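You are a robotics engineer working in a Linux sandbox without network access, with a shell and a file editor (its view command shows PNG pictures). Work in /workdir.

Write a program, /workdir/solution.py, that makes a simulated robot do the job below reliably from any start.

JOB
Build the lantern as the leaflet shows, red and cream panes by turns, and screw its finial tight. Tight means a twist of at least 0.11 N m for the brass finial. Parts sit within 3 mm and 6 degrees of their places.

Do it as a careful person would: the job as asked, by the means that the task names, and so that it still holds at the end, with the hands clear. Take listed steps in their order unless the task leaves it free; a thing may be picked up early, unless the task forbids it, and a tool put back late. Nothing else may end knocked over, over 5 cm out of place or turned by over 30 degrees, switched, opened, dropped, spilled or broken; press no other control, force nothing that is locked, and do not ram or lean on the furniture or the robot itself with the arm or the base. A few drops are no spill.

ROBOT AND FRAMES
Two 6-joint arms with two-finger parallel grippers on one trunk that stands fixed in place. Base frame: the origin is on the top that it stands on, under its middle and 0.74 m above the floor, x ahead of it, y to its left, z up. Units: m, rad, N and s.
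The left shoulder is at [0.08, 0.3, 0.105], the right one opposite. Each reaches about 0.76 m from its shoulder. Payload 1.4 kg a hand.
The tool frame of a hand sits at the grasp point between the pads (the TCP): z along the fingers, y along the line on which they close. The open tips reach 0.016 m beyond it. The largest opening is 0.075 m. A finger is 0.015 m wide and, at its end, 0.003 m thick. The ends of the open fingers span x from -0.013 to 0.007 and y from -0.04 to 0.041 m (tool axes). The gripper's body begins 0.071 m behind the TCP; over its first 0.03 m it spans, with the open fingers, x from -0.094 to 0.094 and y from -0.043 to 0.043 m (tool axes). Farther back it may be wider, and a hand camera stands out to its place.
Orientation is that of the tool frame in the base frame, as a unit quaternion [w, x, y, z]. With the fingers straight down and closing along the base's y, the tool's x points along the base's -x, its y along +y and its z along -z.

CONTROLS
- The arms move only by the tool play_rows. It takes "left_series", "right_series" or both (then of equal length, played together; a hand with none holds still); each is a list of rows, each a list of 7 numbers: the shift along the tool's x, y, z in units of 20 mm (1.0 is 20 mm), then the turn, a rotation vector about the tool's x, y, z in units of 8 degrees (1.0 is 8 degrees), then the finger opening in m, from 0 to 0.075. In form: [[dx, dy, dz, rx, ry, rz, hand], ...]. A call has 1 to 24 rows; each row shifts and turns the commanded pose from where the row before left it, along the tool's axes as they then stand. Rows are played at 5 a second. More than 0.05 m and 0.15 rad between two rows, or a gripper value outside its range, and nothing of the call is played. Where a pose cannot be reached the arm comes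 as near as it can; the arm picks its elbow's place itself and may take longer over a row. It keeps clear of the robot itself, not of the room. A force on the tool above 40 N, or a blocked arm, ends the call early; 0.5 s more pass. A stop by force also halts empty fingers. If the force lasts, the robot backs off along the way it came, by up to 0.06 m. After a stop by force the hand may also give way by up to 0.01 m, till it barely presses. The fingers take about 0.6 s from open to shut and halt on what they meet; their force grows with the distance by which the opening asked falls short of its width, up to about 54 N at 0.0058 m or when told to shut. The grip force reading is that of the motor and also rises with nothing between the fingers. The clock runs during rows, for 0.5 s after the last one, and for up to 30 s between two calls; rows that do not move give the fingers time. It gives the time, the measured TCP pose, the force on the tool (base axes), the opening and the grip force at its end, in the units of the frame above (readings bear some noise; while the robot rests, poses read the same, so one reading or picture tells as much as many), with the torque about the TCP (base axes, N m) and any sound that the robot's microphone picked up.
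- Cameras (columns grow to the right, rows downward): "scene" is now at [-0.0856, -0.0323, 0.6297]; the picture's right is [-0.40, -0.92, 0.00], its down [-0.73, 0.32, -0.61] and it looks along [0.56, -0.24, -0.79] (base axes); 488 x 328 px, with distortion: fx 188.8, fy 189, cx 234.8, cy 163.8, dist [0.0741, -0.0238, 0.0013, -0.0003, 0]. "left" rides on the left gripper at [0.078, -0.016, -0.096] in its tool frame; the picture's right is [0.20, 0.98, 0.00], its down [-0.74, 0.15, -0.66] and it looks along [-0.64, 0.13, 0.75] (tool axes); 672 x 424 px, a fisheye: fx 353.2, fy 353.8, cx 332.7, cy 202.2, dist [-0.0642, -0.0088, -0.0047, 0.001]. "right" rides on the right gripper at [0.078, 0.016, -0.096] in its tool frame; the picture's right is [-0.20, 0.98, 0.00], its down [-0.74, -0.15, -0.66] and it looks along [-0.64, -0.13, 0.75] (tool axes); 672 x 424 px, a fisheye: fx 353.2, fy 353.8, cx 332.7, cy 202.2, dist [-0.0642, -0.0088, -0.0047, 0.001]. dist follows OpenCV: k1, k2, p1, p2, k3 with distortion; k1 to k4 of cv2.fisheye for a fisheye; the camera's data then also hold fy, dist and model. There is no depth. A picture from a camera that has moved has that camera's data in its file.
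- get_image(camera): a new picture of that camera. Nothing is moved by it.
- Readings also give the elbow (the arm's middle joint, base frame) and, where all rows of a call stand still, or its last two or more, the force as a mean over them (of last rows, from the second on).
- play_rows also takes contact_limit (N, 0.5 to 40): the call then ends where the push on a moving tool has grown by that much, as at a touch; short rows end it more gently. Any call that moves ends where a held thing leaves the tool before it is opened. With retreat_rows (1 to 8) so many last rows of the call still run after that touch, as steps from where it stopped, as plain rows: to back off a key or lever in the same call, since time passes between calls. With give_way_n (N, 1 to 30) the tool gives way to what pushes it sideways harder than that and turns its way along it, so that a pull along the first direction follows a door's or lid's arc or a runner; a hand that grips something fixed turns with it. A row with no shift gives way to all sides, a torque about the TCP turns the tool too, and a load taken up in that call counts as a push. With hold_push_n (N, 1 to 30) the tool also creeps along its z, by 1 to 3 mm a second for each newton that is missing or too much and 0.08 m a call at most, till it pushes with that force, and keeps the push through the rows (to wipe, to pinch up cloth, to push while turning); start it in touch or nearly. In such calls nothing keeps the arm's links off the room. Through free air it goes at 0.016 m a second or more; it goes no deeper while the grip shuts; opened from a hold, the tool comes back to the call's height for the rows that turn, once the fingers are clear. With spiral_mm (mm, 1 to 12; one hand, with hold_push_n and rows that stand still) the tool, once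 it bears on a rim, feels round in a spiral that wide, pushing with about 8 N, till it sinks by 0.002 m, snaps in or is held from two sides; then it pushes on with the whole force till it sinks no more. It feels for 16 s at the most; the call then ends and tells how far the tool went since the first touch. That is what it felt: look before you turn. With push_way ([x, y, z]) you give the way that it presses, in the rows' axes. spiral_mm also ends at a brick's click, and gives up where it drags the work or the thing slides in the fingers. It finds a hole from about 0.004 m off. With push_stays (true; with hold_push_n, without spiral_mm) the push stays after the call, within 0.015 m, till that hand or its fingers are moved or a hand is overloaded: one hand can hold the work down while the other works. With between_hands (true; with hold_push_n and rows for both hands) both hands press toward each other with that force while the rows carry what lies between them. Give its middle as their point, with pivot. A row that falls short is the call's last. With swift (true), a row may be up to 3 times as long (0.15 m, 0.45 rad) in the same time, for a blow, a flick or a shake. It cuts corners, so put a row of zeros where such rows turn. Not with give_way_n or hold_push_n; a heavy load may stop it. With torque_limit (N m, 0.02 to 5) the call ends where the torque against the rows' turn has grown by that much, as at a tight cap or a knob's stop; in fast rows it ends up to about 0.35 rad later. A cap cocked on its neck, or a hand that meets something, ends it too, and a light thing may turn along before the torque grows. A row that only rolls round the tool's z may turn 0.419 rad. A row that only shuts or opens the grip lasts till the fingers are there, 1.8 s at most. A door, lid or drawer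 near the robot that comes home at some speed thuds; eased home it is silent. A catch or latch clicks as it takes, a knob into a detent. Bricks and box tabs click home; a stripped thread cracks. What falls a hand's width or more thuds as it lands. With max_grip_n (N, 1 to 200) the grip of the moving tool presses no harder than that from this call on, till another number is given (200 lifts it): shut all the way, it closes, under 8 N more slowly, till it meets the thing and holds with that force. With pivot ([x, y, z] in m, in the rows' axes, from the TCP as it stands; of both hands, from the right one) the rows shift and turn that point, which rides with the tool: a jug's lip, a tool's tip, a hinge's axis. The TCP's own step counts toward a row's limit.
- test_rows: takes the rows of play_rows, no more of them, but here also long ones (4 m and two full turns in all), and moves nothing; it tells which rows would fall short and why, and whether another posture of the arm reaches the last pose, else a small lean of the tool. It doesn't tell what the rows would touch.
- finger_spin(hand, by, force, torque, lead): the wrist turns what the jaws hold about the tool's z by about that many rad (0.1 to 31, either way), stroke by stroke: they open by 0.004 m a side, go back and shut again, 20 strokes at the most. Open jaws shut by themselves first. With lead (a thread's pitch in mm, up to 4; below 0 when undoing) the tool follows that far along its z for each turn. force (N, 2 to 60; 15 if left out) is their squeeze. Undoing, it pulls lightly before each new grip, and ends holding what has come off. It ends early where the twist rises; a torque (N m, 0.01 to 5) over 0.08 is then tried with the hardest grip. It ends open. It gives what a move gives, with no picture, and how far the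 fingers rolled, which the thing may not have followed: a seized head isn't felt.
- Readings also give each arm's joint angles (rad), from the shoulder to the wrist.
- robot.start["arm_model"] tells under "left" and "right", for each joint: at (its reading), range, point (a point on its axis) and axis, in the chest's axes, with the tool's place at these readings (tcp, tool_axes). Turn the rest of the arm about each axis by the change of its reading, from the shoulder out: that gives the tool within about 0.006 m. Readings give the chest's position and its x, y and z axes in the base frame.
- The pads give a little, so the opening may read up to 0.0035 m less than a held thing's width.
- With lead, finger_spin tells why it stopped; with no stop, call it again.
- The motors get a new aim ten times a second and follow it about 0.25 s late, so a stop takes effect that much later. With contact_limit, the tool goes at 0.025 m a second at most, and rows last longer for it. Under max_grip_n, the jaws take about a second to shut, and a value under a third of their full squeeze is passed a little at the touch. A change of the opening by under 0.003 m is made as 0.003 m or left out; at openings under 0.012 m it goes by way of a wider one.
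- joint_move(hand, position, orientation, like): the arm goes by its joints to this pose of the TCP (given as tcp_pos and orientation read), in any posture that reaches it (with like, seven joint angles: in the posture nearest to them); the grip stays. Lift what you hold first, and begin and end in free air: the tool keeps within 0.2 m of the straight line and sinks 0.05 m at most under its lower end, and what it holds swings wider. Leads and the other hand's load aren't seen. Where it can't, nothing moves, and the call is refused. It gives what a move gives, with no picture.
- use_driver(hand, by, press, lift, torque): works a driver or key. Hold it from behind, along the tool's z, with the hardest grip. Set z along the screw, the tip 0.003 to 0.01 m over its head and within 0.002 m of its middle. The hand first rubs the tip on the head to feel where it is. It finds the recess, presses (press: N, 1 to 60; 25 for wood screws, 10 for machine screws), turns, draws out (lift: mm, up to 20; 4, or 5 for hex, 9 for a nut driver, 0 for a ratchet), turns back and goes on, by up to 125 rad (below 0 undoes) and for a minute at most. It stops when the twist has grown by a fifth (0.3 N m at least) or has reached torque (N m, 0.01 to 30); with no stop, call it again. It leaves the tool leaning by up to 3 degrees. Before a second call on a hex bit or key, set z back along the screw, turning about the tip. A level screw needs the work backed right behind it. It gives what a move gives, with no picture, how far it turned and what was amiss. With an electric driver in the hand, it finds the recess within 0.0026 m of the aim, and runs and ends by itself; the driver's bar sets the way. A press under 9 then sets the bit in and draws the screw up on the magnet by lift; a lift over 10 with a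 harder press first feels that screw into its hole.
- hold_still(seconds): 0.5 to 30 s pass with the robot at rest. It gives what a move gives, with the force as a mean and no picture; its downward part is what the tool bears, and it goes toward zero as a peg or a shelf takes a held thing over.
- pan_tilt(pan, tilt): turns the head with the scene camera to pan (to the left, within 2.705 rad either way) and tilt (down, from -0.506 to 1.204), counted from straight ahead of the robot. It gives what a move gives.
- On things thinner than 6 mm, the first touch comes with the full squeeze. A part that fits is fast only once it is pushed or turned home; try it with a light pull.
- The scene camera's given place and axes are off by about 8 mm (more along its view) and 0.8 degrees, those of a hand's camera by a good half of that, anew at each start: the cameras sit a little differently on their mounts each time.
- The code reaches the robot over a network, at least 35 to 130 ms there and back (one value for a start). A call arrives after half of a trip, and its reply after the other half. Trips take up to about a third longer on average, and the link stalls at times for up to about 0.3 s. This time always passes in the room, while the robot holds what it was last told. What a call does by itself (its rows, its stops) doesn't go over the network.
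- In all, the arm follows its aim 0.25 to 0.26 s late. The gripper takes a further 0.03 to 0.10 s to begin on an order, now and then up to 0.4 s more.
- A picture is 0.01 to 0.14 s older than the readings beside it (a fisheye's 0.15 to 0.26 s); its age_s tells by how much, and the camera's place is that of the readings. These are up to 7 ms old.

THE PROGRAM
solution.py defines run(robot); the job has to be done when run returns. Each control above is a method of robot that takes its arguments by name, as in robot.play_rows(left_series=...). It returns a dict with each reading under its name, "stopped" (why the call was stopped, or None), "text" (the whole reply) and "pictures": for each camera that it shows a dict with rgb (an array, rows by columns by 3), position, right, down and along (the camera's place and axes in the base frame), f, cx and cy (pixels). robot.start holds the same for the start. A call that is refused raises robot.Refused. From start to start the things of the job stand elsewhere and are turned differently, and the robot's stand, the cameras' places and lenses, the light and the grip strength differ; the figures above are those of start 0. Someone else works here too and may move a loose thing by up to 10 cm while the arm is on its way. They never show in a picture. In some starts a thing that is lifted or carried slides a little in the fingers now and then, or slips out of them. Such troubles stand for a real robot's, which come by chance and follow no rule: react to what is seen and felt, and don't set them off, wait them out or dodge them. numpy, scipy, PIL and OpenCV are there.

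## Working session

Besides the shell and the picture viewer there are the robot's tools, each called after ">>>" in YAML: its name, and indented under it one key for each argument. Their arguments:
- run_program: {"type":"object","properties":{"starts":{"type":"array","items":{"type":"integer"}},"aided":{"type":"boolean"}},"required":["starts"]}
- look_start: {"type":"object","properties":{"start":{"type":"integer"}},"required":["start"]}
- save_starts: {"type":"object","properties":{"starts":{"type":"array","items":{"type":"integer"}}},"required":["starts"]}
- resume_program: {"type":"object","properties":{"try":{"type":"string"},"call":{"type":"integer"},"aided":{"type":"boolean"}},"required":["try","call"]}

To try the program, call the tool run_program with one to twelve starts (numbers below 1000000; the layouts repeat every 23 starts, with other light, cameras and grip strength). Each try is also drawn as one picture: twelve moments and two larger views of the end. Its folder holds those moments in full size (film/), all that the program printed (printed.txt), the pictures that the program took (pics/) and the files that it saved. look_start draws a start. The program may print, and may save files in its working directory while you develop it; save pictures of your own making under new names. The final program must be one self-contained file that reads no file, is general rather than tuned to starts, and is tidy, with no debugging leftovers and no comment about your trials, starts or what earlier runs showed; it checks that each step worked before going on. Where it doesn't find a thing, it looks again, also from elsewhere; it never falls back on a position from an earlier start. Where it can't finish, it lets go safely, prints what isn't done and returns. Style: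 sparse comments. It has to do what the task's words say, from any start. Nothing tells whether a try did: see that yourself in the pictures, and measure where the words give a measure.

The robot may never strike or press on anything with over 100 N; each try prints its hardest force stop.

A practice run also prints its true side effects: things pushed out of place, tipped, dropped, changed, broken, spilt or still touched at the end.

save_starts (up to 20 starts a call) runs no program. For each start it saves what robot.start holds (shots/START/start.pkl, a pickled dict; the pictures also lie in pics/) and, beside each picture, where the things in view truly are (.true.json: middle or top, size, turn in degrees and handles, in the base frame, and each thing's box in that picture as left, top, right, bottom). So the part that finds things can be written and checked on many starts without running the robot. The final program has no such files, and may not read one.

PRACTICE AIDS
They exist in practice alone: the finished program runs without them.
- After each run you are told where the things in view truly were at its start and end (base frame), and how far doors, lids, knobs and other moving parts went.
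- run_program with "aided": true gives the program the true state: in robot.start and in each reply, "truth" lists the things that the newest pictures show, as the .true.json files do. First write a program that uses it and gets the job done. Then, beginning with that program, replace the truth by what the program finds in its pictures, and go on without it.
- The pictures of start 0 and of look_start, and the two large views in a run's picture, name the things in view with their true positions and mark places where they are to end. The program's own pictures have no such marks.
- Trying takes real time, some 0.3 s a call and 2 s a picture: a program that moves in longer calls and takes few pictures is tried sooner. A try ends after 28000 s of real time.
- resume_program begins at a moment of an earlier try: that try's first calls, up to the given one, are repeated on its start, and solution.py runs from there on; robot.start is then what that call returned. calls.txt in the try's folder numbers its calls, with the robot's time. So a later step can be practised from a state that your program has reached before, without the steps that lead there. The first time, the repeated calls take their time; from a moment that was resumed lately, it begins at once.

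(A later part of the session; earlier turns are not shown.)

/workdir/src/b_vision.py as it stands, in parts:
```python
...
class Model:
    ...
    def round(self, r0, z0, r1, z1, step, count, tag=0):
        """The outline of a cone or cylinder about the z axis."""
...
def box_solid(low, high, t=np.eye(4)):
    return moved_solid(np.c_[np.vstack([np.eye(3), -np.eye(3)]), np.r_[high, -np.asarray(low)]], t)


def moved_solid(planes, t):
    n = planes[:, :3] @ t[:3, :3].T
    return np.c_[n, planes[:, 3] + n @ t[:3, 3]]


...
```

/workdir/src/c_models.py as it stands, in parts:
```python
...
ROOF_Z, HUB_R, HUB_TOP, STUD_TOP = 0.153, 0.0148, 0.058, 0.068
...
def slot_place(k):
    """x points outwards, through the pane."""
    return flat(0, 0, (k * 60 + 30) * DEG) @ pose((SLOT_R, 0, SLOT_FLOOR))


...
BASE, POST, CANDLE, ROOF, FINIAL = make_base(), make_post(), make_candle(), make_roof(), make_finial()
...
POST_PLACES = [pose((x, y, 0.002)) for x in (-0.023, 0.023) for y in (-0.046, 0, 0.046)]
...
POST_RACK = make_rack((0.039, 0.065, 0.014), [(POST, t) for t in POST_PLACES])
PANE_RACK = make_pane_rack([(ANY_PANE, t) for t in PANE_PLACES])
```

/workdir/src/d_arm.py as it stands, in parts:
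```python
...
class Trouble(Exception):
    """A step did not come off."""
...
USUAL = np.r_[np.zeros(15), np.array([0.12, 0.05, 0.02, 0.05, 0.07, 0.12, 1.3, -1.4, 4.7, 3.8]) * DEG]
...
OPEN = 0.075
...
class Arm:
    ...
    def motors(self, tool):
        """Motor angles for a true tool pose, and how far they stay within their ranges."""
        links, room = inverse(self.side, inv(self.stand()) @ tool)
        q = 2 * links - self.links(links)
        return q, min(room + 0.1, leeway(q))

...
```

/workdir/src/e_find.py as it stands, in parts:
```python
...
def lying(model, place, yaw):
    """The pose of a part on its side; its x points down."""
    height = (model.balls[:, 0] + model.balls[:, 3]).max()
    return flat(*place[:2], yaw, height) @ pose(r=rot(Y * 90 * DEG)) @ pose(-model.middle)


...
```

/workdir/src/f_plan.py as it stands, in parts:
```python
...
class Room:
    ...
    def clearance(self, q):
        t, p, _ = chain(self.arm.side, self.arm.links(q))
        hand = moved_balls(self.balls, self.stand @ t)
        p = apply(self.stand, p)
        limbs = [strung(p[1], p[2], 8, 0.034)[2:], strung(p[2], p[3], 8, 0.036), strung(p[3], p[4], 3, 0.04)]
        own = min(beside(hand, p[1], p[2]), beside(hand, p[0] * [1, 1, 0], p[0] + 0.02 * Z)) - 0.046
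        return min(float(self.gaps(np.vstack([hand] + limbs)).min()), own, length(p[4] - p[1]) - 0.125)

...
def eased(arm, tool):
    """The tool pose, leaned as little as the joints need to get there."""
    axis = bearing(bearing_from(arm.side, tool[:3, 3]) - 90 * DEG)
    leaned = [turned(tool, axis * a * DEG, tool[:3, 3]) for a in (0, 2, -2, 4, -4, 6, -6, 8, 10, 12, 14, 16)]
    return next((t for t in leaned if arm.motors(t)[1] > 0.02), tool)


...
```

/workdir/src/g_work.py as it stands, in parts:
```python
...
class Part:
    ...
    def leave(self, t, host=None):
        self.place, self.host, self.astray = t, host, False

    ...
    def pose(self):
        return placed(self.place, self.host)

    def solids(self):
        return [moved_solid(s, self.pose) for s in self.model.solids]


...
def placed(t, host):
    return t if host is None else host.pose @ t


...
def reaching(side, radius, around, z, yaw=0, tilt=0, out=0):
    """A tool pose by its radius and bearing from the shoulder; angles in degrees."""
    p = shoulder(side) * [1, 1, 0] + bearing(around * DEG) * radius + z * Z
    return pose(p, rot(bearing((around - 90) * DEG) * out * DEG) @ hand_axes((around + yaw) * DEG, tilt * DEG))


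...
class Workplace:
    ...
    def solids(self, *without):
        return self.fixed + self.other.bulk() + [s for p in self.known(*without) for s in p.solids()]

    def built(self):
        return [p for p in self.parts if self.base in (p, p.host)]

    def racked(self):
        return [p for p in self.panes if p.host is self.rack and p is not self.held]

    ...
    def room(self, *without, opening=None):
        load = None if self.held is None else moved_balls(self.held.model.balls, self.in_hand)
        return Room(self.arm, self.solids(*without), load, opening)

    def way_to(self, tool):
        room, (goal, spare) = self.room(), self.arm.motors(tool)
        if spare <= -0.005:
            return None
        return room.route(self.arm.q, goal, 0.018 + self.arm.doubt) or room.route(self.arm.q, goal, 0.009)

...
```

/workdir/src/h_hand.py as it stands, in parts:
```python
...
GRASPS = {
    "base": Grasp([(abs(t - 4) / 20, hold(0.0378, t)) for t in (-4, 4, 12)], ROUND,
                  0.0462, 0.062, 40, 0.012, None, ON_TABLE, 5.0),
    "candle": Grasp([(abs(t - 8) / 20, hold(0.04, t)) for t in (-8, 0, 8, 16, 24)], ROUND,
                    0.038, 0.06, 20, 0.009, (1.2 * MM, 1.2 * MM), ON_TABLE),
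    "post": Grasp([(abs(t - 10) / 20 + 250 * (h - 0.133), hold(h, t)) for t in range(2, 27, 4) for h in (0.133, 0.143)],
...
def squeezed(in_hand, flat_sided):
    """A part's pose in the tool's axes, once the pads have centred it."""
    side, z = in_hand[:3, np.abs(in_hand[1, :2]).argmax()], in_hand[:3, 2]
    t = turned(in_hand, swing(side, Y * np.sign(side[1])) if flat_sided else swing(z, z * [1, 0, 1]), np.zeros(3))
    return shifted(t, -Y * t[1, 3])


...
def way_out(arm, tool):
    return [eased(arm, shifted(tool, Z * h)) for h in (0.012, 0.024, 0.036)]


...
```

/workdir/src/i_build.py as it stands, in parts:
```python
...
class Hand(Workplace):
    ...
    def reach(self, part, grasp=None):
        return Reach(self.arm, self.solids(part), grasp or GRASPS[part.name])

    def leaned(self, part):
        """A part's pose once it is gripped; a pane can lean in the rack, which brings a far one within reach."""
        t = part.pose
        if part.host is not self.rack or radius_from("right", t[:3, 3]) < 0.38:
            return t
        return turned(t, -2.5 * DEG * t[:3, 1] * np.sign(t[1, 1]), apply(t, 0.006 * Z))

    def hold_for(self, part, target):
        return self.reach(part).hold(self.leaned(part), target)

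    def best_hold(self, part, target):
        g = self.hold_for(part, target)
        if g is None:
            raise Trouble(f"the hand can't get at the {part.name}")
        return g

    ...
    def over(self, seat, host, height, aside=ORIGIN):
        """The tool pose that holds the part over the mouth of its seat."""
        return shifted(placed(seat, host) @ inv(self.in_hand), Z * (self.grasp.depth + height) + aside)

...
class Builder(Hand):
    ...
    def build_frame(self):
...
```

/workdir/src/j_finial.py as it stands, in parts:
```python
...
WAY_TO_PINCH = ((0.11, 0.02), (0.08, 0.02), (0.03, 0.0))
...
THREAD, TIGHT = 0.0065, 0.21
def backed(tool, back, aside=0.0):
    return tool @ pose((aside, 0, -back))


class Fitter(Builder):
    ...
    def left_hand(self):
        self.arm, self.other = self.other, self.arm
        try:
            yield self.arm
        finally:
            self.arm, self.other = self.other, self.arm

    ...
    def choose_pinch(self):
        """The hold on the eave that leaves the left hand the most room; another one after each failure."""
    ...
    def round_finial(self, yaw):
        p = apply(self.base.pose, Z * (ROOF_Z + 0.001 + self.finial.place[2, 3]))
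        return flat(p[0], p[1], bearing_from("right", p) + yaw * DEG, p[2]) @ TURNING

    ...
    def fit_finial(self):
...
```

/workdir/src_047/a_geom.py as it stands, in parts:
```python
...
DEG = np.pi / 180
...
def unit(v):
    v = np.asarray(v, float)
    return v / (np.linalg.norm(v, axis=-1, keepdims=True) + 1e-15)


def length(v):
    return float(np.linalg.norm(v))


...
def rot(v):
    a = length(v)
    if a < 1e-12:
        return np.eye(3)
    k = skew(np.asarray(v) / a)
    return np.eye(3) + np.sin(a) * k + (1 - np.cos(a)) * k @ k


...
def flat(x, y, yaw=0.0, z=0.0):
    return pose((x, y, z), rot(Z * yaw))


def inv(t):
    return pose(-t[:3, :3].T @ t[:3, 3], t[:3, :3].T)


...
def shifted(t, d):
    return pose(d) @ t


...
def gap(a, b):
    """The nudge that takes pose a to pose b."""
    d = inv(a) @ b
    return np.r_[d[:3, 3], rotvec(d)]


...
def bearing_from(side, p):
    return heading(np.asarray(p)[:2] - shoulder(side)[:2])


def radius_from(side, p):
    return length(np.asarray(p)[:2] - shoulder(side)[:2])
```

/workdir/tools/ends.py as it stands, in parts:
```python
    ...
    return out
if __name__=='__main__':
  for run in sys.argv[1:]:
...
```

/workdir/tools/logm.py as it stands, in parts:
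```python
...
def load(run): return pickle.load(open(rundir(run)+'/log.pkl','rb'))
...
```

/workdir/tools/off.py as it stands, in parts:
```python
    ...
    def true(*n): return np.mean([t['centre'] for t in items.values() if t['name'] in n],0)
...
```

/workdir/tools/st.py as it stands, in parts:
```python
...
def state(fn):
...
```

```bash
cd /workdir; cat dev/hooks.py dev/trace.py dev/fin.py dev/drop.py dev/p19.py dev/p20.py dev/p2.py; python3 - <<'E'
import json
d=json.load(open('shots/2/pics/000_scene.true.json'))
print(d.keys() if isinstance(d,dict) else type(d))
for t in d['things']: print({k:v for k,v in t.items() if k not in('box',)})
E
```

```text
# ================================================================ development only
import pickle, time
np.set_printoptions(precision=4, suppress=True, linewidth=190)
LOG = []
REC = []
NAME = ['']
VERB = [True]
def tr(items, name): return [t for t in items if name in t['name']]
def dump():
    pickle.dump(LOG, open('log.pkl', 'wb')); pickle.dump(REC, open('rec.pkl', 'wb'))
def _picture(self, margin=4):
    r = self.robot.get_image(camera=self.side); d = dict(r['pictures'][self.side])
    d.update(name=NAME[0], cam=self.side, truth=r.get('truth'), q=self.q, slack=self.slack, g=self.width, errors=self.errors.copy(), origin=self.origin, time=self.reply['time_s'], rec=len(REC), fits=[])
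    LOG.append(d); self.truth = r.get('truth')
    pic = Picture(d); pic.q, pic.slack, pic.width = self.q, self.slack, self.width; pic.index = len(LOG) - 1; pic.balance(self.gains); d['gains'] = self.gains
    self.place(pic, margin); return pic
Arm.picture = _picture
def scene(robot):
    r = robot.get_image(camera='scene'); d = dict(r['pictures']['scene']); d.update(name=NAME[0], cam='scene', truth=r.get('truth'), fits=[]); LOG.append(d); return r.get('truth')
MARKS = [None]
_outline = outline
def outline(*a, **k):
    MARKS[0] = _outline(*a, **k); return MARKS[0]
_fit = fit
def fit(pics, model, guess, spread, *a, **k):
    f = _fit(pics, model, guess, spread, *a, **k)
    if NAME[0] != 'survey' and hasattr(pics, 'index') and not isinstance(pics, (list, tuple)):
        name = next((n for n, v in globals().items() if v is model), '?')
        LOG[pics.index]['fits'].append(dict(model=name, guess=guess, spread=spread, pose=f.pose, match=f.match, seen=f.seen, marks=MARKS[0][:, :3].astype(np.float32), hits=np.ones(len(MARKS[0]), bool)))
    return f
_read = Arm.read
def _logread(self, reply):
    _read(self, reply); self.torque = np.array(reply[self.side + '_torque'])
    extra = [l for l in reply['text'].split('\n') if l and not l.startswith(('time_s', 'left_', 'right_', 'chest', 'head pan', 'right joints allow', 'left joints allow', 'stops so far: ')) or 'stopped' in l]
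    REC.append(dict(name=NAME[0], side=self.side, t=reply['time_s'], q=self.q, aim=getattr(self, 'aim', None), f=self.force, T=self.torque, g=self.width, gf=reply[self.side + '_grip_force'], tool=self.tool, extra=extra))
    if VERB[0] and len(REC) > 2 and (extra or reply.get('stopped')): say('   [%s %.1f]' % (NAME[0], reply['time_s']), *extra)
Arm.read = _logread
def mm(v): return np.round(np.asarray(v) / MM, 1)
def six(d): return np.round(np.asarray(d) / np.r_[[MM] * 3, [DEG] * 3], 1)
def show(a, tag=''):
    t = a.tool
    print(tag, 't', a.reply['time_s'], 'p', mm(t[:3, 3]), 'aim-q', None if a.aim is None else np.round((a.aim - a.q) / DEG, 1), 'F', a.force, 'T', a.torque, 'g', a.width, a.reply[a.side + '_grip_force'])
def run(robot):
    try: probe(robot)
    finally: dump()
import traceback
OUT=open('trace.txt','w')
def say(*a): print(*a,file=OUT); OUT.flush()
CALLS=[0]
class Counted:
    def __init__(s,r): s.r=r; s.start=r.start; s.Refused=r.Refused
    def __getattr__(s,n):
        f=getattr(s.r,n)
        def g(**k):
            o=f(**k); CALLS[0]+=1; return o
        return g
MID={'base':.016,'candle':.032,'post':.073,'pane':.066,'roof':.034,'finial':.0205}
def truth_of(a,name,near,within=.06):
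    c=[t for t in (getattr(a,'truth',None) or []) if t['name'].endswith(name) and length(np.array(t['centre'])-near)<within]
    return min(c,key=lambda t:length(np.array(t['centre'])-near)) if c else None
def tcheck(w,part,t):
    p=apply(t,Z*MID[part.name]); u=truth_of(w.arm,part.name,p)
    if not u: return 'no truth'
    return 'true-est %s tilt %s/%.1f'%(mm(np.array(u['centre'])-p-OFF[0]),u['tilt'],lean(t)/DEG)
OFF=[np.zeros(3)]
LAST=[None]
_fit2=fit
def fit(*a,**k):
    LAST[0]=_fit2(*a,**k); return LAST[0]
def wrap_method(cls,name,before=None,after=None):
    f=getattr(cls,name)
    def g(self,*a,**k):
        b=before(self,*a,**k) if before else None
        try: r=f(self,*a,**k)
        except Trouble as e:
            if after:
                try: after(self,b,e,*a,**k)
                except Exception: pass
            raise
        if after: after(self,b,r,*a,**k)
        return r
    setattr(cls,name,g)
lf=lambda:'%.2f/%d'%(LAST[0].match,LAST[0].seen)
now=lambda a:'t%.0f c%d'%(a.reply['time_s'],CALLS[0])
def _take(w,part,g,grasp):
    NAME[0]='take '+part.name; say('TAKE',part.name,mm(part.pose[:2,3]),'tilt %d h %.3f w %.0f lean %.0f'%(round(np.arccos(np.clip(-g[2,2],-1,1))/DEG*np.sign(-g[2,0] or 1)),g[2,3],grasp.width/MM,lean(part.pose)/DEG),now(w.arm))
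wrap_method(Hand,'take',_take,lambda w,b,r,*a:say('  taken',r or '',w.arm.width,w.arm.reply['right_grip_force']))
wrap_method(Hand,'see',lambda w,p,s:p.pose,lambda w,b,r,p,s:p.host is None and say('  see',len(LOG)-1,six(gap(b,LAST[0].pose)),lf(),tcheck(w,p,LAST[0].pose)))
def _sl(w,b,r,pic):
    u=truth_of(w.arm,'lantern base',w.base.pose[:3,3],.2)
    d=np.array(u['centre'])-apply(w.base.pose,Z*.016) if u else None
    if u and length(d)<.008: OFF[0]=d
    say('  lantern',pic.index,six(gap(b,LAST[0].pose)),lf(),'true-est',mm(d) if u else None)
wrap_method(Hand,'see_lantern',lambda w,p:w.base.pose,_sl)
wrap_method(Hand,'see_held',lambda w,p,*a:w.in_hand,lambda w,b,r,pic,*a:say('  held',pic.index,'slid %.1f'%(r/MM),six(gap(np.eye(4),w.in_hand@inv(b))),lf(),'used' if b is not w.in_hand else 'kept',tcheck(w,w.held,pic.tool@w.in_hand)))
def wrap_fn(name,after):
    f=globals()[name]
    def g(*a,**k):
        r=f(*a,**k); after(r,*a,**k); return r
    globals()[name]=g
wrap_fn('foot_shift',lambda r,pic,t:say('   foot',pic.index,None if r is None else mm(r)))
wrap_fn('pane_has_slid',lambda r,pic,t:r and say('!  SLID',pic.index))
wrap_method(Hand,'square',lambda w:say('! square',now(w.arm)),lambda w,b,r:say('  squared',r or '',six(gap(np.eye(4),w.in_hand@w.planned_hold)),now(w.arm)))
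wrap_method(Hand,'see_rack',lambda w,p:w.rack.pose,lambda w,b,r,pic:say('  rack',pic.index,six(gap(b,LAST[0].pose)),lf()))
CUR={}
def _put(w,seat,host): NAME[0]='put '+w.held.name; CUR.update(w=w,seat=seat,part=w.held,host=host); say(' PUT',now(w.arm))
wrap_method(Hand,'put',_put,lambda w,b,r,seat,host:say('  DONE',r or '',tcheck(w,CUR['part'],placed(seat,host))))
def _steer(a,b,r,tip,goal,*x,**k):
    if not r: say('  steer failed',mm(goal-apply(a.tool,tip)),(a.q/DEG).round(),now(a))
wrap_method(Arm,'steer',None,_steer)
def _rel(a,tip):
    w=CUR['w']; c=unit(a.tool[:3,1]*[1,1,0]); return mm(np.array([c,np.cross(Z,c),Z])@(apply(a.tool,tip)-(placed(CUR['seat'],CUR['host']))[:3,3]))
def _lower(a,b,r,tip,h):
    if b is not None: say('  lower',b,'->',_rel(a,tip),r,'F',a.force[2],now(a))
wrap_method(Arm,'lower',lambda a,tip,h:_rel(a,tip) if NAME[0].startswith('put') else None,_lower)
def save(w,fn):
    pickle.dump(dict(arms=[{k:getattr(a,k) for k in('errors','origin','doubt','slack','opening','load','gains')} for a in sorted((w.arm,w.other),key=lambda a:a.side)],extra={k:getattr(w,k) for k in('steadied','tight','surveyed','planned_hold','unsure')},grasp=next(((n,k) for n in GRASPS for k,g in enumerate([GRASPS[n]]+MAKESHIFTS.get(n,[])) if g is w.grasp),None),zz={},racks=(w.rack.place,w.post_rack.place),errors=w.arm.errors,slack=w.arm.slack,opening=w.arm.opening,fixed=w.fixed,off=OFF[0],held=w.parts.index(w.held) if w.held else None,in_hand=w.in_hand,
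        parts=[(p.name,next(n for n,v in globals().items() if v is p.model),p.place,'rack' if p.host is w.rack else w.parts.index(p.host) if p.host else None) for p in w.parts],astray=[p.astray for p in w.parts]),open(fn,'wb'))
def restore(w,fn):
    d=pickle.load(open(fn,'rb')); w.arm.errors,w.arm.slack,w.arm.opening,w.fixed,OFF[0],w.in_hand=d['errors'],d['slack'],d['opening'],d['fixed'],d['off'],d['in_hand']
    w.arm.doubt=0.0; w.surveyed=True; w.__dict__.update(d.get('extra',{}))
    if 'arms' in d:
        for a,v in zip((w.other,w.arm),d['arms']): a.__dict__.update(v)
    else: w.fixed=w.fixed[:-1]
    w.parts=[Part(n,globals()[m],t) for n,m,t,h in d['parts']]
    for p,(n,m,t,h),a in zip(w.parts,d['parts'],d['astray']): p.host=None if h is None else w.rack if h=='rack' else w.parts[h]; p.astray=a
    w.rack.place,w.post_rack.place=d['racks']
    if d.get('grasp'): n,k=d['grasp']; w.grasp=([GRASPS[n]]+MAKESHIFTS.get(n,[]))[k]
    one=lambda n:[p for p in w.parts if p.name==n]
    w.base,w.roof,w.candle,w.finial=(one(n)[0] for n in('base','roof','candle','finial')); w.posts,w.panes=one('post'),one('pane')
    w.held=None if d['held'] is None else w.parts[d['held']]; CALLS[0]=int(fn.split('_c')[-1].split('.')[0])
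wrap_method(Hand,'see_roof',None,lambda w,b,r,pic:say('  roof',pic.index,six(gap(pose(Z*ROOF_Z),same_turn(w.roof.place,np.eye(4)))),lf()))
wrap_method(Fitter,'see_finial',None,lambda w,b,r:say('  gap',r if isinstance(r,Exception) else mm(r),lf(),ftruth(w),now(w.arm)))
wrap_method(Fitter,'stroke',None,lambda w,b,r,*a:r and say('  stroke',a,r,now(w.arm)))

def _mark(name):
    def before(w,*a,**k):
        NAME[0]=name
        if w.surveyed and w.arm.side=='right': save(w,'state_c%d.pkl'%CALLS[0])
        if name!='install': say('*',name,now(w.arm))
    return before
for _n in('survey','install','draw_base_near','straighten_panes','steady_roof','fetch','screw_finial','regain','stand_down'): wrap_method(Job,_n,_mark(_n) if _n!='fetch' else (lambda w,p,t:p.name=='finial' and _mark('fetch')(w)))
def _why(w,b,r,*a):
    if isinstance(r,Exception): say('!',repr(r),now(w.arm),'<',' '.join('%s:%d'%(f.name,f.lineno) for f in traceback.extract_tb(r.__traceback__)[1:] if f.name!='g'))
wrap_method(Job,'work',None,_why); wrap_method(Job,'regain',None,_why)
wrap_method(Job,'locate',lambda w,p,*a:p.pose,lambda w,b,r,p,*a:say('  locate',p.name,r or '',six(gap(b,p.pose)),p.host and p.host.name,tcheck(w,p,p.pose)))
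def _slants(w,b,r):
    out=[]; T=[t for d in LOG[-5:] for t in d['truth'] or []]; bs=[t for t in T if t['name']=='lantern base']
    if bs:
        B=same_turn(flat(*bs[0]['centre'][:2],bs[0]['yaw']*DEG),w.base.pose)
        for pane in w.panes:
            u=[(x,t['tilt']) for t in T if t['name'].endswith('silk pane') for x in [apply(inv(B@pane.place),t['centre'])] if length(x-Z*.065)<.009]
            out.append(int(np.sign(u[-1][0][0])*u[-1][1]) if u else None)
    say('! slants',len(LOG)-5,r if isinstance(r,Exception) else np.array(r)/DEG,'true',out)
wrap_method(Job,'slants',None,_slants)

wrap_method(Hand,'set_down',lambda w,t:(NAME.__setitem__(0,'set '+w.held.name),say(' SET',mm(t[:3,3]),'lean %.0f yaw %.0f'%(lean(t)/DEG,heading(t[:3,0] if lean(t)<1 else t[:3,2])/DEG),now(w.arm)),w.held)[2],lambda w,b,r,t:say('  set',r or '',tcheck(w,b,b.pose),now(w.arm)))
wrap_fn('refine',lambda f,pics,model,t,o:f[0]>.35 and say('   refine',len(pics),mm(apply(t,model.middle)),'->',mm(apply(f[1],model.middle)),'lean %.1f %.2f'%(lean(f[1])/DEG,f[0])))
wrap_fn('knocked',lambda r,pics,t,o:r is None or say('! not straight',mm(t[:3,3]),r[:2,2].round(2),pics[0].index))
wrap_method(Job,'scour',lambda w,p,pics:say('  scour',p.name,pics[0].index,pics[-1].index))
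def ftruth(w):
    u=[t for t in w.arm.truth if t['name']=='brass finial']; r=[t for t in w.arm.truth if t['name']=='lantern roof']
    return [(t['centre'],t['yaw'],t['tilt']) for t in u+r]
def rd(w,tag,top):
    a=w.arm; t=a.tool@w.in_hand
    lag=(a.aim-a.q-a.friction(a.q)[0])/DEG if a.aim is not None else np.zeros(6)
    say(tag,mm(t[:3,3]-top),'lean %.1f yaw %.1f'%(lean(t)/DEG,wrap(heading(a.tool[:3,2])-bearing_from('right',top))/DEG),'lag',lag.round(1),'F',a.force,'T',a.torque,a.width,now(a),a.reply['stopped'] or '')
def offs(robot):
    T=scene(robot); b=[t for t in T if t['name']=='lantern base']
    if not b: return 'no base'
    b=b[0]; B=flat(*b['centre'][:2],b['yaw']*DEG); out=['base %s %s'%(b['centre'][:2],b['yaw'])]
    for t in T:
        for n,pl,h in(('post',socket_place,.073),('pane',slot_place,.066)):
            if t['name'].endswith(n) and 'model' not in t['name']:
                d=[apply(inv(B@pl(k)),t['centre'])-Z*h for k in range(6)]; k=np.argmin([length(x) for x in d]); out.append('%s%d %s %s'%(n[:2],k,(d[k]/MM).round().astype(int),t['tilt']))
        if t['name']=='lantern roof': out.append('roof %s yaw %.0f tilt %s'%((apply(inv(B),t['centre'])/MM).round(),wrap((t['yaw']-b['yaw'])*DEG,60*DEG)/DEG,t['tilt']))
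    return ' | '.join(out)
def pinch(w,k,roll,back=0,depth=.010):
    return w.roof.pose@spin(30+60*k)@pose((BASE_R*np.cos(30*DEG)+.016-depth+back,0,.016),hand_axes(np.pi,90*DEG))@spin(roll)
DROP=[None]
_ga=Counted.__getattr__
def _ga2(s,n):
    g=_ga(s,n)
    if n!='play_rows' or DROP[0] is None: return g
    def h(**k):
        rows=k['right_series']; at,width=DROP[0]
        if at>len(rows)-4 and len(rows)==24: DROP[0]=(max(at-24,0),width); return g(**k)
        at=max(0,min(at,len(rows)-4)); DROP[0]=None; say('! DROP at row',at,'of',len(rows))
        rows=rows[:at]+[r[:6]+[width+.012] for r in rows[at:at+2]]+[[0.]*6+[width+.012]]*3+[[0.]*6+[0.]]*5
        g(right_series=rows[:-8]+rows[-8:-7]); o=dict(g(right_series=rows[-7:])); o['stopped']='dropped'; return o
    return h
Counted.__getattr__=_ga2
PLAN={}
_bring=Hand.bring
def _dbring(w,seat,host):
    if host is not None and PLAN.get(w.held.name):
        at=PLAN[w.held.name].pop(0)
        if at is not None: DROP[0]=(at,w.grasp.width)
    return _bring(w,seat,host)
Hand.bring=_dbring
def probe(robot):
    robot=Counted(robot); w=Job(robot); restore(w,'/workdir/runs/044_start38/state_c411.pkl'); w.arm.gains=np.array([1.14,.91,.82])
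    PLAN.update(finial=[4]); w.rise=w.regain
    try:
        w.persevere(4); w.stand_down(); w.report(); say(offs(robot))
    except Exception as e:
        print('ERROR',NAME[0],repr(e)); say(traceback.format_exc()); say(offs(robot)); w.arm.picture()
    print(now(w.arm))
def probe(robot):
    robot=Counted(robot); w=Job(robot); NAME[0]='survey'
    y=[t for t in robot.start['truth'] if t['name']=='lantern base'][0]['centre'][1]
    if abs(y+.174)<.01: PLAN.update(candle=[5],roof=[3])
    else: PLAN.update(candle=[9],roof=[6])
    try:
        w.persevere(); w.stand_down(); w.report(); say(offs(robot))
    except Exception as e:
        print('ERROR',NAME[0],repr(e)); say(traceback.format_exc()); say(offs(robot)); w.arm.picture()
    print(now(w.arm))
def probe(robot):
    robot=Counted(robot); w=Job(robot); NAME[0]='survey'
    try:
        w.persevere(); w.stand_down(); w.report(); say(offs(robot))
    except Exception as e:
        print('ERROR',NAME[0],repr(e)); say(traceback.format_exc()); scene(robot); w.arm.picture()
    print(now(w.arm))
dict_keys(['time_s', 'things'])
{'name': 'lantern base', 'centre': [0.409, -0.203, 0.016], 'size': [0.184, 0.159, 0.031], 'yaw': 83.0, 'tilt': 0, 'foot_top_z': [0.0, 0.031]}
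{'name': 'electric candle', 'centre': [0.261, -0.203, 0.033], 'size': [0.038, 0.038, 0.066], 'yaw': -155.0, 'tilt': 0, 'foot_top_z': [0.0, 0.066]}
{'name': 'lantern post', 'centre': [0.207, 0.069, 0.075], 'size': [0.013, 0.013, 0.146], 'yaw': -90.0, 'tilt': 0, 'foot_top_z': [0.002, 0.148]}
{'name': 'red silk pane', 'centre': [0.227, -0.382, 0.069], 'size': [0.052, 0.005, 0.132], 'yaw': -90.0, 'tilt': 0, 'foot_top_z': [0.003, 0.135]}
{'name': 'lantern post', 'centre': [0.207, 0.023, 0.075], 'size': [0.013, 0.013, 0.146], 'yaw': -90.0, 'tilt': 0, 'foot_top_z': [0.002, 0.148]}
{'name': 'cream silk pane', 'centre': [0.362, -0.382, 0.069], 'size': [0.052, 0.005, 0.132], 'yaw': -90.0, 'tilt': 0, 'foot_top_z': [0.003, 0.135]}
{'name': 'lantern post', 'centre': [0.207, -0.023, 0.075], 'size': [0.013, 0.013, 0.146], 'yaw': -90.0, 'tilt': 0, 'foot_top_z': [0.002, 0.148]}
{'name': 'red silk pane', 'centre': [0.272, -0.382, 0.069], 'size': [0.052, 0.005, 0.132], 'yaw': -90.0, 'tilt': 0, 'foot_top_z': [0.003, 0.135]}
{'name': 'lantern post', 'centre': [0.253, 0.069, 0.075], 'size': [0.013, 0.013, 0.146], 'yaw': -90.0, 'tilt': 0, 'foot_top_z': [0.002, 0.148]}
{'name': 'cream silk pane', 'centre': [0.407, -0.382, 0.069], 'size': [0.052, 0.005, 0.132], 'yaw': -90.0, 'tilt': 0, 'foot_top_z': [0.003, 0.135]}
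{'name': 'lantern post', 'centre': [0.253, 0.023, 0.075], 'size': [0.013, 0.013, 0.146], 'yaw': -90.0, 'tilt': 0, 'foot_top_z': [0.002, 0.148]}
{'name': 'red silk pane', 'centre': [0.317, -0.382, 0.069], 'size': [0.052, 0.005, 0.132], 'yaw': -90.0, 'tilt': 0, 'foot_top_z': [0.003, 0.135]}
{'name': 'lantern post', 'centre': [0.253, -0.023, 0.075], 'size': [0.013, 0.013, 0.146], 'yaw': -90.0, 'tilt': 0, 'foot_top_z': [0.002, 0.148]}
{'name': 'cream silk pane', 'centre': [0.452, -0.382, 0.069], 'size': [0.052, 0.005, 0.132], 'yaw': -90.0, 'tilt': 0, 'foot_top_z': [0.003, 0.135]}
{'name': 'lantern roof', 'centre': [0.399, 0.027, 0.034], 'size': [0.184, 0.159, 0.068], 'yaw': -99.0, 'tilt': 0, 'foot_top_z': [0.0, 0.068]}
{'name': 'brass finial', 'centre': [0.412, -0.493, 0.012], 'size': [0.026, 0.026, 0.041], 'yaw': -87.0, 'tilt': 90, 'foot_top_z': [-0.005, 0.029]}
```

```bash
cd /workdir; ls runs/049_start50/ runs/049_start46/; grep -n "def lying" -A14 src/*.py; grep -n "ON_TABLE =\|ON_ITS_SIDE =\|SLID =\|def same_turn\|def upended" -A3 src/*.py; cat > /tmp/t1.py <<'E'
import sys; sys.path.insert(0,'/workdir/tools')
from st import *
w=state('runs/049_start50/state_c635.pkl')
print(w.arm.errors[:6]/DEG, w.rack.place, w.post_rack.place)
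for p in w.racked():
    t=w.leaned(p); print(p.pose[:3,3], radius_from('right',p.pose[:3,3]), 'z axis', t[:3,2])
    for k in range(6):
        if not any(q.host is w.base and length(gap(q.place,slot_place(k))[:3])<.01 for q in w.panes):
            g=w.hold_for(p,w.base.pose@slot_place(k)); print(k, None if g is None else (g[:3,3], np.arccos(-g[2,2])/DEG))
E
python3 /tmp/t1.py
```

```text
runs/049_start46/:
calls.txt
film
film.png
log.pkl
pics
printed.txt
rec.pkl
solution.py
state_c1149.pkl
state_c185.pkl
state_c211.pkl
state_c248.pkl
state_c279.pkl
state_c318.pkl
state_c355.pkl
state_c391.pkl
state_c42.pkl
state_c431.pkl
state_c468.pkl
state_c510.pkl
state_c549.pkl
state_c56.pkl
state_c586.pkl
state_c620.pkl
state_c675.pkl
state_c714.pkl
state_c731.pkl
state_c759.pkl
state_c772.pkl
state_c820.pkl
state_c845.pkl
state_c904.pkl
state_c92.pkl
trace.txt

runs/049_start50/:
calls.txt
film
film.png
log.pkl
pics
printed.txt
rec.pkl
solution.py
state_c156.pkl
state_c182.pkl
state_c221.pkl
state_c258.pkl
state_c295.pkl
state_c330.pkl
state_c365.pkl
state_c399.pkl
state_c43.pkl
state_c433.pkl
state_c483.pkl
state_c547.pkl
state_c57.pkl
state_c597.pkl
state_c635.pkl
state_c664.pkl
state_c700.pkl
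state_c764.pkl
state_c802.pkl
state_c831.pkl
state_c860.pkl
state_c889.pkl
state_c93.pkl
trace.txt
src/e_find.py:156:def lying(model, place, yaw):
src/e_find.py-157-    """The pose of a part on its side; its x points down."""
src/e_find.py-158-    height = (model.balls[:, 0] + model.balls[:, 3]).max()
src/e_find.py-159-    return flat(*place[:2], yaw, height) @ pose(r=rot(Y * 90 * DEG)) @ pose(-model.middle)
src/e_find.py-160-
src/e_find.py-161-
src/e_find.py-162-def find_finial(table, others, taken):
src/e_find.py-163-    def poses(p):
src/e_find.py-164-        yield [lying(FINIAL, p, yaw * DEG) @ pose(Z * 0.004) for yaw in range(0, 360, 15)], ON_ITS_SIDE
src/e_find.py-165-        yield [flat(*p)], ON_TABLE
src/e_find.py-166-
src/e_find.py-167-    score = table.spot("brass", 0.013, 0.009, 0.027)
src/e_find.py-168-    return best_of((confirm(table.pics, FINIAL, guesses, spread, others, 22, reach=5)
src/e_find.py-169-                    for p, _ in table.peaks(score, 10, 0.025, taken) for guesses, spread in poses(p)), 0.8, 0.62)
src/e_find.py-170-
--
src/e_find.py:200:def lying_strays(table, model):
src/e_find.py-201-    """Rough poses of a part that lies flat, on the table or on a rack."""
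src/e_find.py-202-    t = lying(model, np.zeros(2), 0)
src/e_find.py-203-    balls = moved_balls(model.balls, t)
src/e_find.py-204-    box = ((np.abs(balls[:, :2]) + balls[:, 3:]).max(0) + 0.008) * np.array([[1, 1], [-1, 1], [-1, -1], [1, -1]])
src/e_find.py-205-    around = np.vstack([spaced(a, b, int(length(a - b) / 0.003)) for a, b in zip(box, np.roll(box, 1, 0))])
src/e_find.py-206-    return [shifted(place @ t, Z * z) for z in (0.0, 0.015) for image in [table.level(model.tint, t[2, 3] + z)]
src/e_find.py-207-            for place in table.pattern([(image, apply(t, model.tinted)[:, :2], 1), (image, around, -1)], 2)]
src/e_find.py-208-
src/e_find.py-209-
src/e_find.py-210-def leaning_strays(table, model, near):
src/e_find.py-211-    """Rough poses of a part that stands or leans in any way, the likeliest first."""
src/e_find.py-212-    cell = np.array([table.STEP, table.STEP, 0.005])
src/e_find.py-213-    first, heights = np.r_[table.LOW, cell[2] / 2], np.arange(cell[2] / 2, 0.16, cell[2])
src/e_find.py-214-    volume = np.dstack([table.level(model.tint, z) for z in heights])
src/e_find.py:31:def same_turn(t, like, period=60 * DEG):
src/e_find.py-32-    """The pose of a symmetric part, numbered the way that is nearest to another."""
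src/e_find.py-33-    d = heading((inv(like) @ t)[:3, 0])
src/e_find.py-34-    return t @ flat(0, 0, wrap(d, period) - d)
--
src/e_find.py:139:ON_TABLE = np.r_[8 * MM, 8 * MM, 2 * MM, 0.5 * DEG, 0.5 * DEG, 5 * DEG]
src/e_find.py:140:ON_ITS_SIDE = np.r_[2 * MM, 8 * MM, 8 * MM, 12 * DEG, 1.5 * DEG, 1 * DEG]
src/e_find.py:141:SLID = np.r_[4 * MM, 0.2 * MM, 5 * MM, 0.1 * DEG, 6 * DEG, 0.1 * DEG]
src/e_find.py-142-
src/e_find.py-143-
src/e_find.py-144-def find_hexagon(table, model, others, taken):
--
src/e_find.py:286:def upended(model):
src/e_find.py-287-    return turned(np.eye(4), Y * np.pi, model.middle)
src/e_find.py-288-
src/e_find.py-289-
[-0.     -0.3781  0.7011 -3.5639  0.4392  0.5611] [[ 1.      0.005   0.0003  0.3536]
 [-0.005   1.      0.001  -0.3821]
 [-0.0003 -0.001   1.      0.    ]
 [ 0.      0.      0.      1.    ]] [[ 1.      0.0024  0.      0.2443]
 [-0.0024  1.      0.      0.0241]
 [ 0.      0.      1.      0.    ]
 [ 0.      0.      0.      1.    ]]
[ 0.4661 -0.3826  0.003 ] 0.4144561420184654 z axis [-0.0433  0.0012  0.9991]
3 (array([0.    , 0.0085, 0.114 ]), np.float64(14.999999999999995))
```

```bash
cd /workdir; cat > tools/sweep.py <<'E'
from st import *
import json,time,glob
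def layout(S):
    T={}
    for f in sorted(glob.glob(f'/workdir/shots/{S}/pics/*.true.json')):
        for t in json.load(open(f))['things']: T[(t['name'],tuple(t['centre']))]=t
    return list(T.values())
def job(S,rng,sig=2.7):
    w=state('/workdir/runs/049_start50/state_c43.pkl'); T=layout(S)
    one=lambda n:[t for t in T if t['name']==n]
    ps=np.array([t['centre'] for t in T if t['name'].endswith('silk pane')]); po=np.array([t['centre'] for t in T if t['name']=='lantern post'])
    dy=ps[0,1]+.382; dx=-.05 if dy<-.12 else 0
    posts=flat(.23+dx,.023+dy,0); panes=flat(.3395+dx,-.382+dy,0)
    ex=rng.normal(0,.008); S_=pose((ex,0,0))
    posts,panes=S_@posts,S_@panes
    w.post_rack.leave(posts); w.rack.leave(panes)
    for p,t in zip(w.posts,sorted(POST_PLACES,key=lambda t:t[:2,3]@(0.3,1))): p.leave(posts@t)
    leaflet = pose(X * (w.panes[-1].pose[0, 3] + 0.062), rot(Y * 15 * DEG))
    w.fixed = [moved_solid(POST_RACK.solids[-1], posts), moved_solid(PANE_RACK.solids[-1], panes),
                      box_solid((0, -1, -0.1), (0.3, 1, 0.5), leaflet),
                      box_solid((0.12, posts[1, 3] + 0.1, 0), (1, 1, 0.07)),
                      box_solid((-0.075, -0.045, 0), (0.015, 0.045, 0.7))]
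    for p,n in((w.base,'lantern base'),(w.roof,'lantern roof'),(w.candle,'electric candle')):
        t=one(n)[0]; p.leave(S_@flat(*t['centre'][:2],t['yaw']*DEG))
    t=one('brass finial')[0]
    w.finial.leave(S_@(lying(FINIAL,t['centre'],rng.uniform(0,6.3) if rng.random()<.7 else t['yaw']*DEG) if t['tilt']>45 else flat(*t['centre'][:2],0)))
    for a in (w.arm,w.other):
        a.errors=USUAL.copy(); a.errors[3:6]=np.clip(rng.normal(0,sig,3),-5.5,5.5)*DEG; a.errors[1:3]=rng.normal(0,.5,2)*DEG; a.doubt=0
    w.other.doubt=.04
    w.arm.q=w.arm.motors(reaching('right',.25,10,.205,0,15))[0]
    return w
LOG=[]
def patch(w):
    def travel(tool):
        path=w.way_to(tool)
        if not path: raise Trouble('no free way (%s spare %.3f)'%(w.held and w.held.name,w.arm.motors(tool)[1]))
        w.arm.q=path[-1]
    def at(tool): w.arm.q=w.arm.motors(tool)[0]
    def take(part,g,grasp):
        w.planned_hold=g; g=inv(part.pose)@w.leaned(part)@g; w.grasp=grasp; w.arm.opening=grasp.opening
        travel(way_out(w.arm,part.pose@g)[-1]); tool=part.pose@g
        sp=w.arm.motors(tool)[1]
        if sp<.02: LOG.append('%s tight %.3f'%(part.name,sp))
        if grasp is not GRASPS[part.name]: LOG.append('MAKESHIFT %s w%.0f'%(part.name,grasp.width*1e3))
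        w.held=part; w.in_hand=squeezed(inv(tool)@part.pose,part.name=='pane'); w.arm.opening=0; at(shifted(tool,Z*(grasp.depth+.006)))
    def let_go(t,host=None):
        tool=t@inv(w.in_hand); w.arm.opening=w.grasp.opening-.004; w.held.leave(t if host is None else inv(host.pose)@t,host); w.held=None; at(way_out(w.arm,tool)[-1])
    def set_down(t):
        travel(shifted(t@inv(w.in_hand),Z*.018)); let_go(t)
    def put(seat,host):
        w.look=lambda h:(None,0.0)
        part=w.held
        turn=w.reach(part,w.grasp).turn(placed(seat,host),inv(w.in_hand))[1]
        if turn is None: raise Trouble('awry '+part.name)
        ts,aside=seat@turn,.008*Z
        if host is w.base and (part.name == "pane" or part.name == "post" and len(w.racked()) < 6):
            aside = 0.032 * unit(host.pose[:3, :3] @ seat[:3, 3] * [1, 1, 0]) + 0.002 * Z
        travel(eased(w.arm,w.over(ts,host,.005,aside)))
        sp=min(w.arm.motors(w.over(ts,host,h))[1] for h in(.006,-w.grasp.depth))
        if sp<.02: LOG.append('put %s tight %.3f'%(part.name,sp))
        let_go(placed(ts,host),host)
    def straighten():
        w.arm.opening=.032
        for p in w.panes: travel(way_out(w.arm,p.pose@w.best_hold(p,p.pose))[-1])
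    def steady():
        w.arm.opening=OPEN
        travel(reaching("right", 0.25, bearing_from("right", w.base.pose[:3, 3]) / DEG - 55, 0.2, 0, 15))
        with w.left_hand() as arm:
            arm.doubt=0; pinch=w.choose_pinch(); arm.opening=OPEN
            for b in WAY_TO_PINCH: travel(backed(pinch,*b))
            arm.opening=.005; at(pinch); arm.width=.005
        w.steadied=True
    def screw():
        w.arm.opening=.042; travel(w.round_finial(30))
        for z in (THREAD,0):
            w.finial.leave(pose(Z*(HUB_TOP+z)),w.roof); room=w.room(w.finial)
            s=[w.arm.motors(w.round_finial(y)) for y in range(-42,55,8)]
            sp,c=min(x[1] for x in s),min(room.clearance(x[0]) for x in s)
            if sp<.02 or c<.002: LOG.append('stroke spare %.3f clear %.4f'%(sp,c))
    w.travel,w.take,w.set_down,w.put,w.straighten_panes,w.steady_roof,w.screw_finial=travel,take,set_down,put,straighten,steady,screw
    w.open_to=lambda o:setattr(w.arm,'opening',o); w.see=lambda *a:None; w.see_lantern=lambda p:None; w.check_roof=lambda:None; w.arm.picture=lambda *a:None
    w.withdraw_left=lambda:None
if __name__=='__main__':
    for seed in range(int(sys.argv[1]),int(sys.argv[2])):
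        S=[0,2,3,5,7,8,11,14,15,16,17,24,27][seed%13]; rng=np.random.default_rng(seed); LOG.clear(); t0=time.time()
        w=job(S,rng); patch(w)
        try: w.build_frame(); w.fit_finial(); r='ok'
        except Trouble as e: r='FAIL %s built %d'%(e,len(w.built()))
        print(seed,'S',S,(w.arm.errors[3:6]/DEG).round(1),r,LOG,'base r %.2f b %.0f'%(radius_from('right',w.base.pose[:3,3]),bearing_from('right',w.base.pose[:3,3])/DEG),'%.0fs'%(time.time()-t0),flush=True)
E
python3 tools/sweep.py 0 2
```

```text
0 S 0 [ 0.3 -1.4  1. ] ok [] base r 0.27 b 22 178s
1 S 2 [ 0.9 -3.5  2.4] ok ['MAKESHIFT finial w25'] base r 0.27 b 16 179s
```

```bash
cd /workdir; export OMP_NUM_THREADS=1 OPENBLAS_NUM_THREADS=1; (python3 tools/sweep.py 2 15 > /tmp/sw1.txt 2>&1 &) ; (python3 tools/sweep.py 15 28 > /tmp/sw2.txt 2>&1 &) ; sleep 570; cat /tmp/sw1.txt /tmp/sw2.txt
```

```text
2 S 3 [-5.5  4.9  3.1] ok ['MAKESHIFT finial w25', 'stroke spare -0.006 clear 0.0111'] base r 0.27 b 22 166s
3 S 5 [-1.5 -1.2 -0.6] ok ['MAKESHIFT finial w25'] base r 0.27 b 22 159s
4 S 7 [ 1.8 -4.4 -0. ] ok [] base r 0.27 b 18 156s
Traceback (most recent call last):
  File "/workdir/tools/sweep.py", line 87, in <module>
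    try: w.build_frame(); w.fit_finial(); r='ok'
         ~~~~~~~~~~~~~^^
  File "/workdir/src/i_build.py", line 465, in build_frame
    self.draw_base_near()
    ~~~~~~~~~~~~~~~~~~~^^
  File "/workdir/src/i_build.py", line 376, in draw_base_near
    self.fetch(self.base, target)
    ~~~~~~~~~~^^^^^^^^^^^^^^^^^^^
  File "/workdir/src/i_build.py", line 356, in fetch
    self.restand(part, target)
    ~~~~~~~~~~~~^^^^^^^^^^^^^^
  File "/workdir/src/i_build.py", line 338, in restand
    usual, stations = self.reach(part), self.stations(part)
                                        ~~~~~~~~~~~~~^^^^^^
  File "/workdir/src/i_build.py", line 319, in stations
    return spots + [(0, level(part.pose))] * (part.pose[2, 3] < 0.01)
                   ~~~~~~~~~~~~~~~~~~~~~~~~^~~~~~~~~~~~~~~~~~~~~~~~~~
TypeError: can't multiply sequence by non-int of type 'numpy.bool'
```

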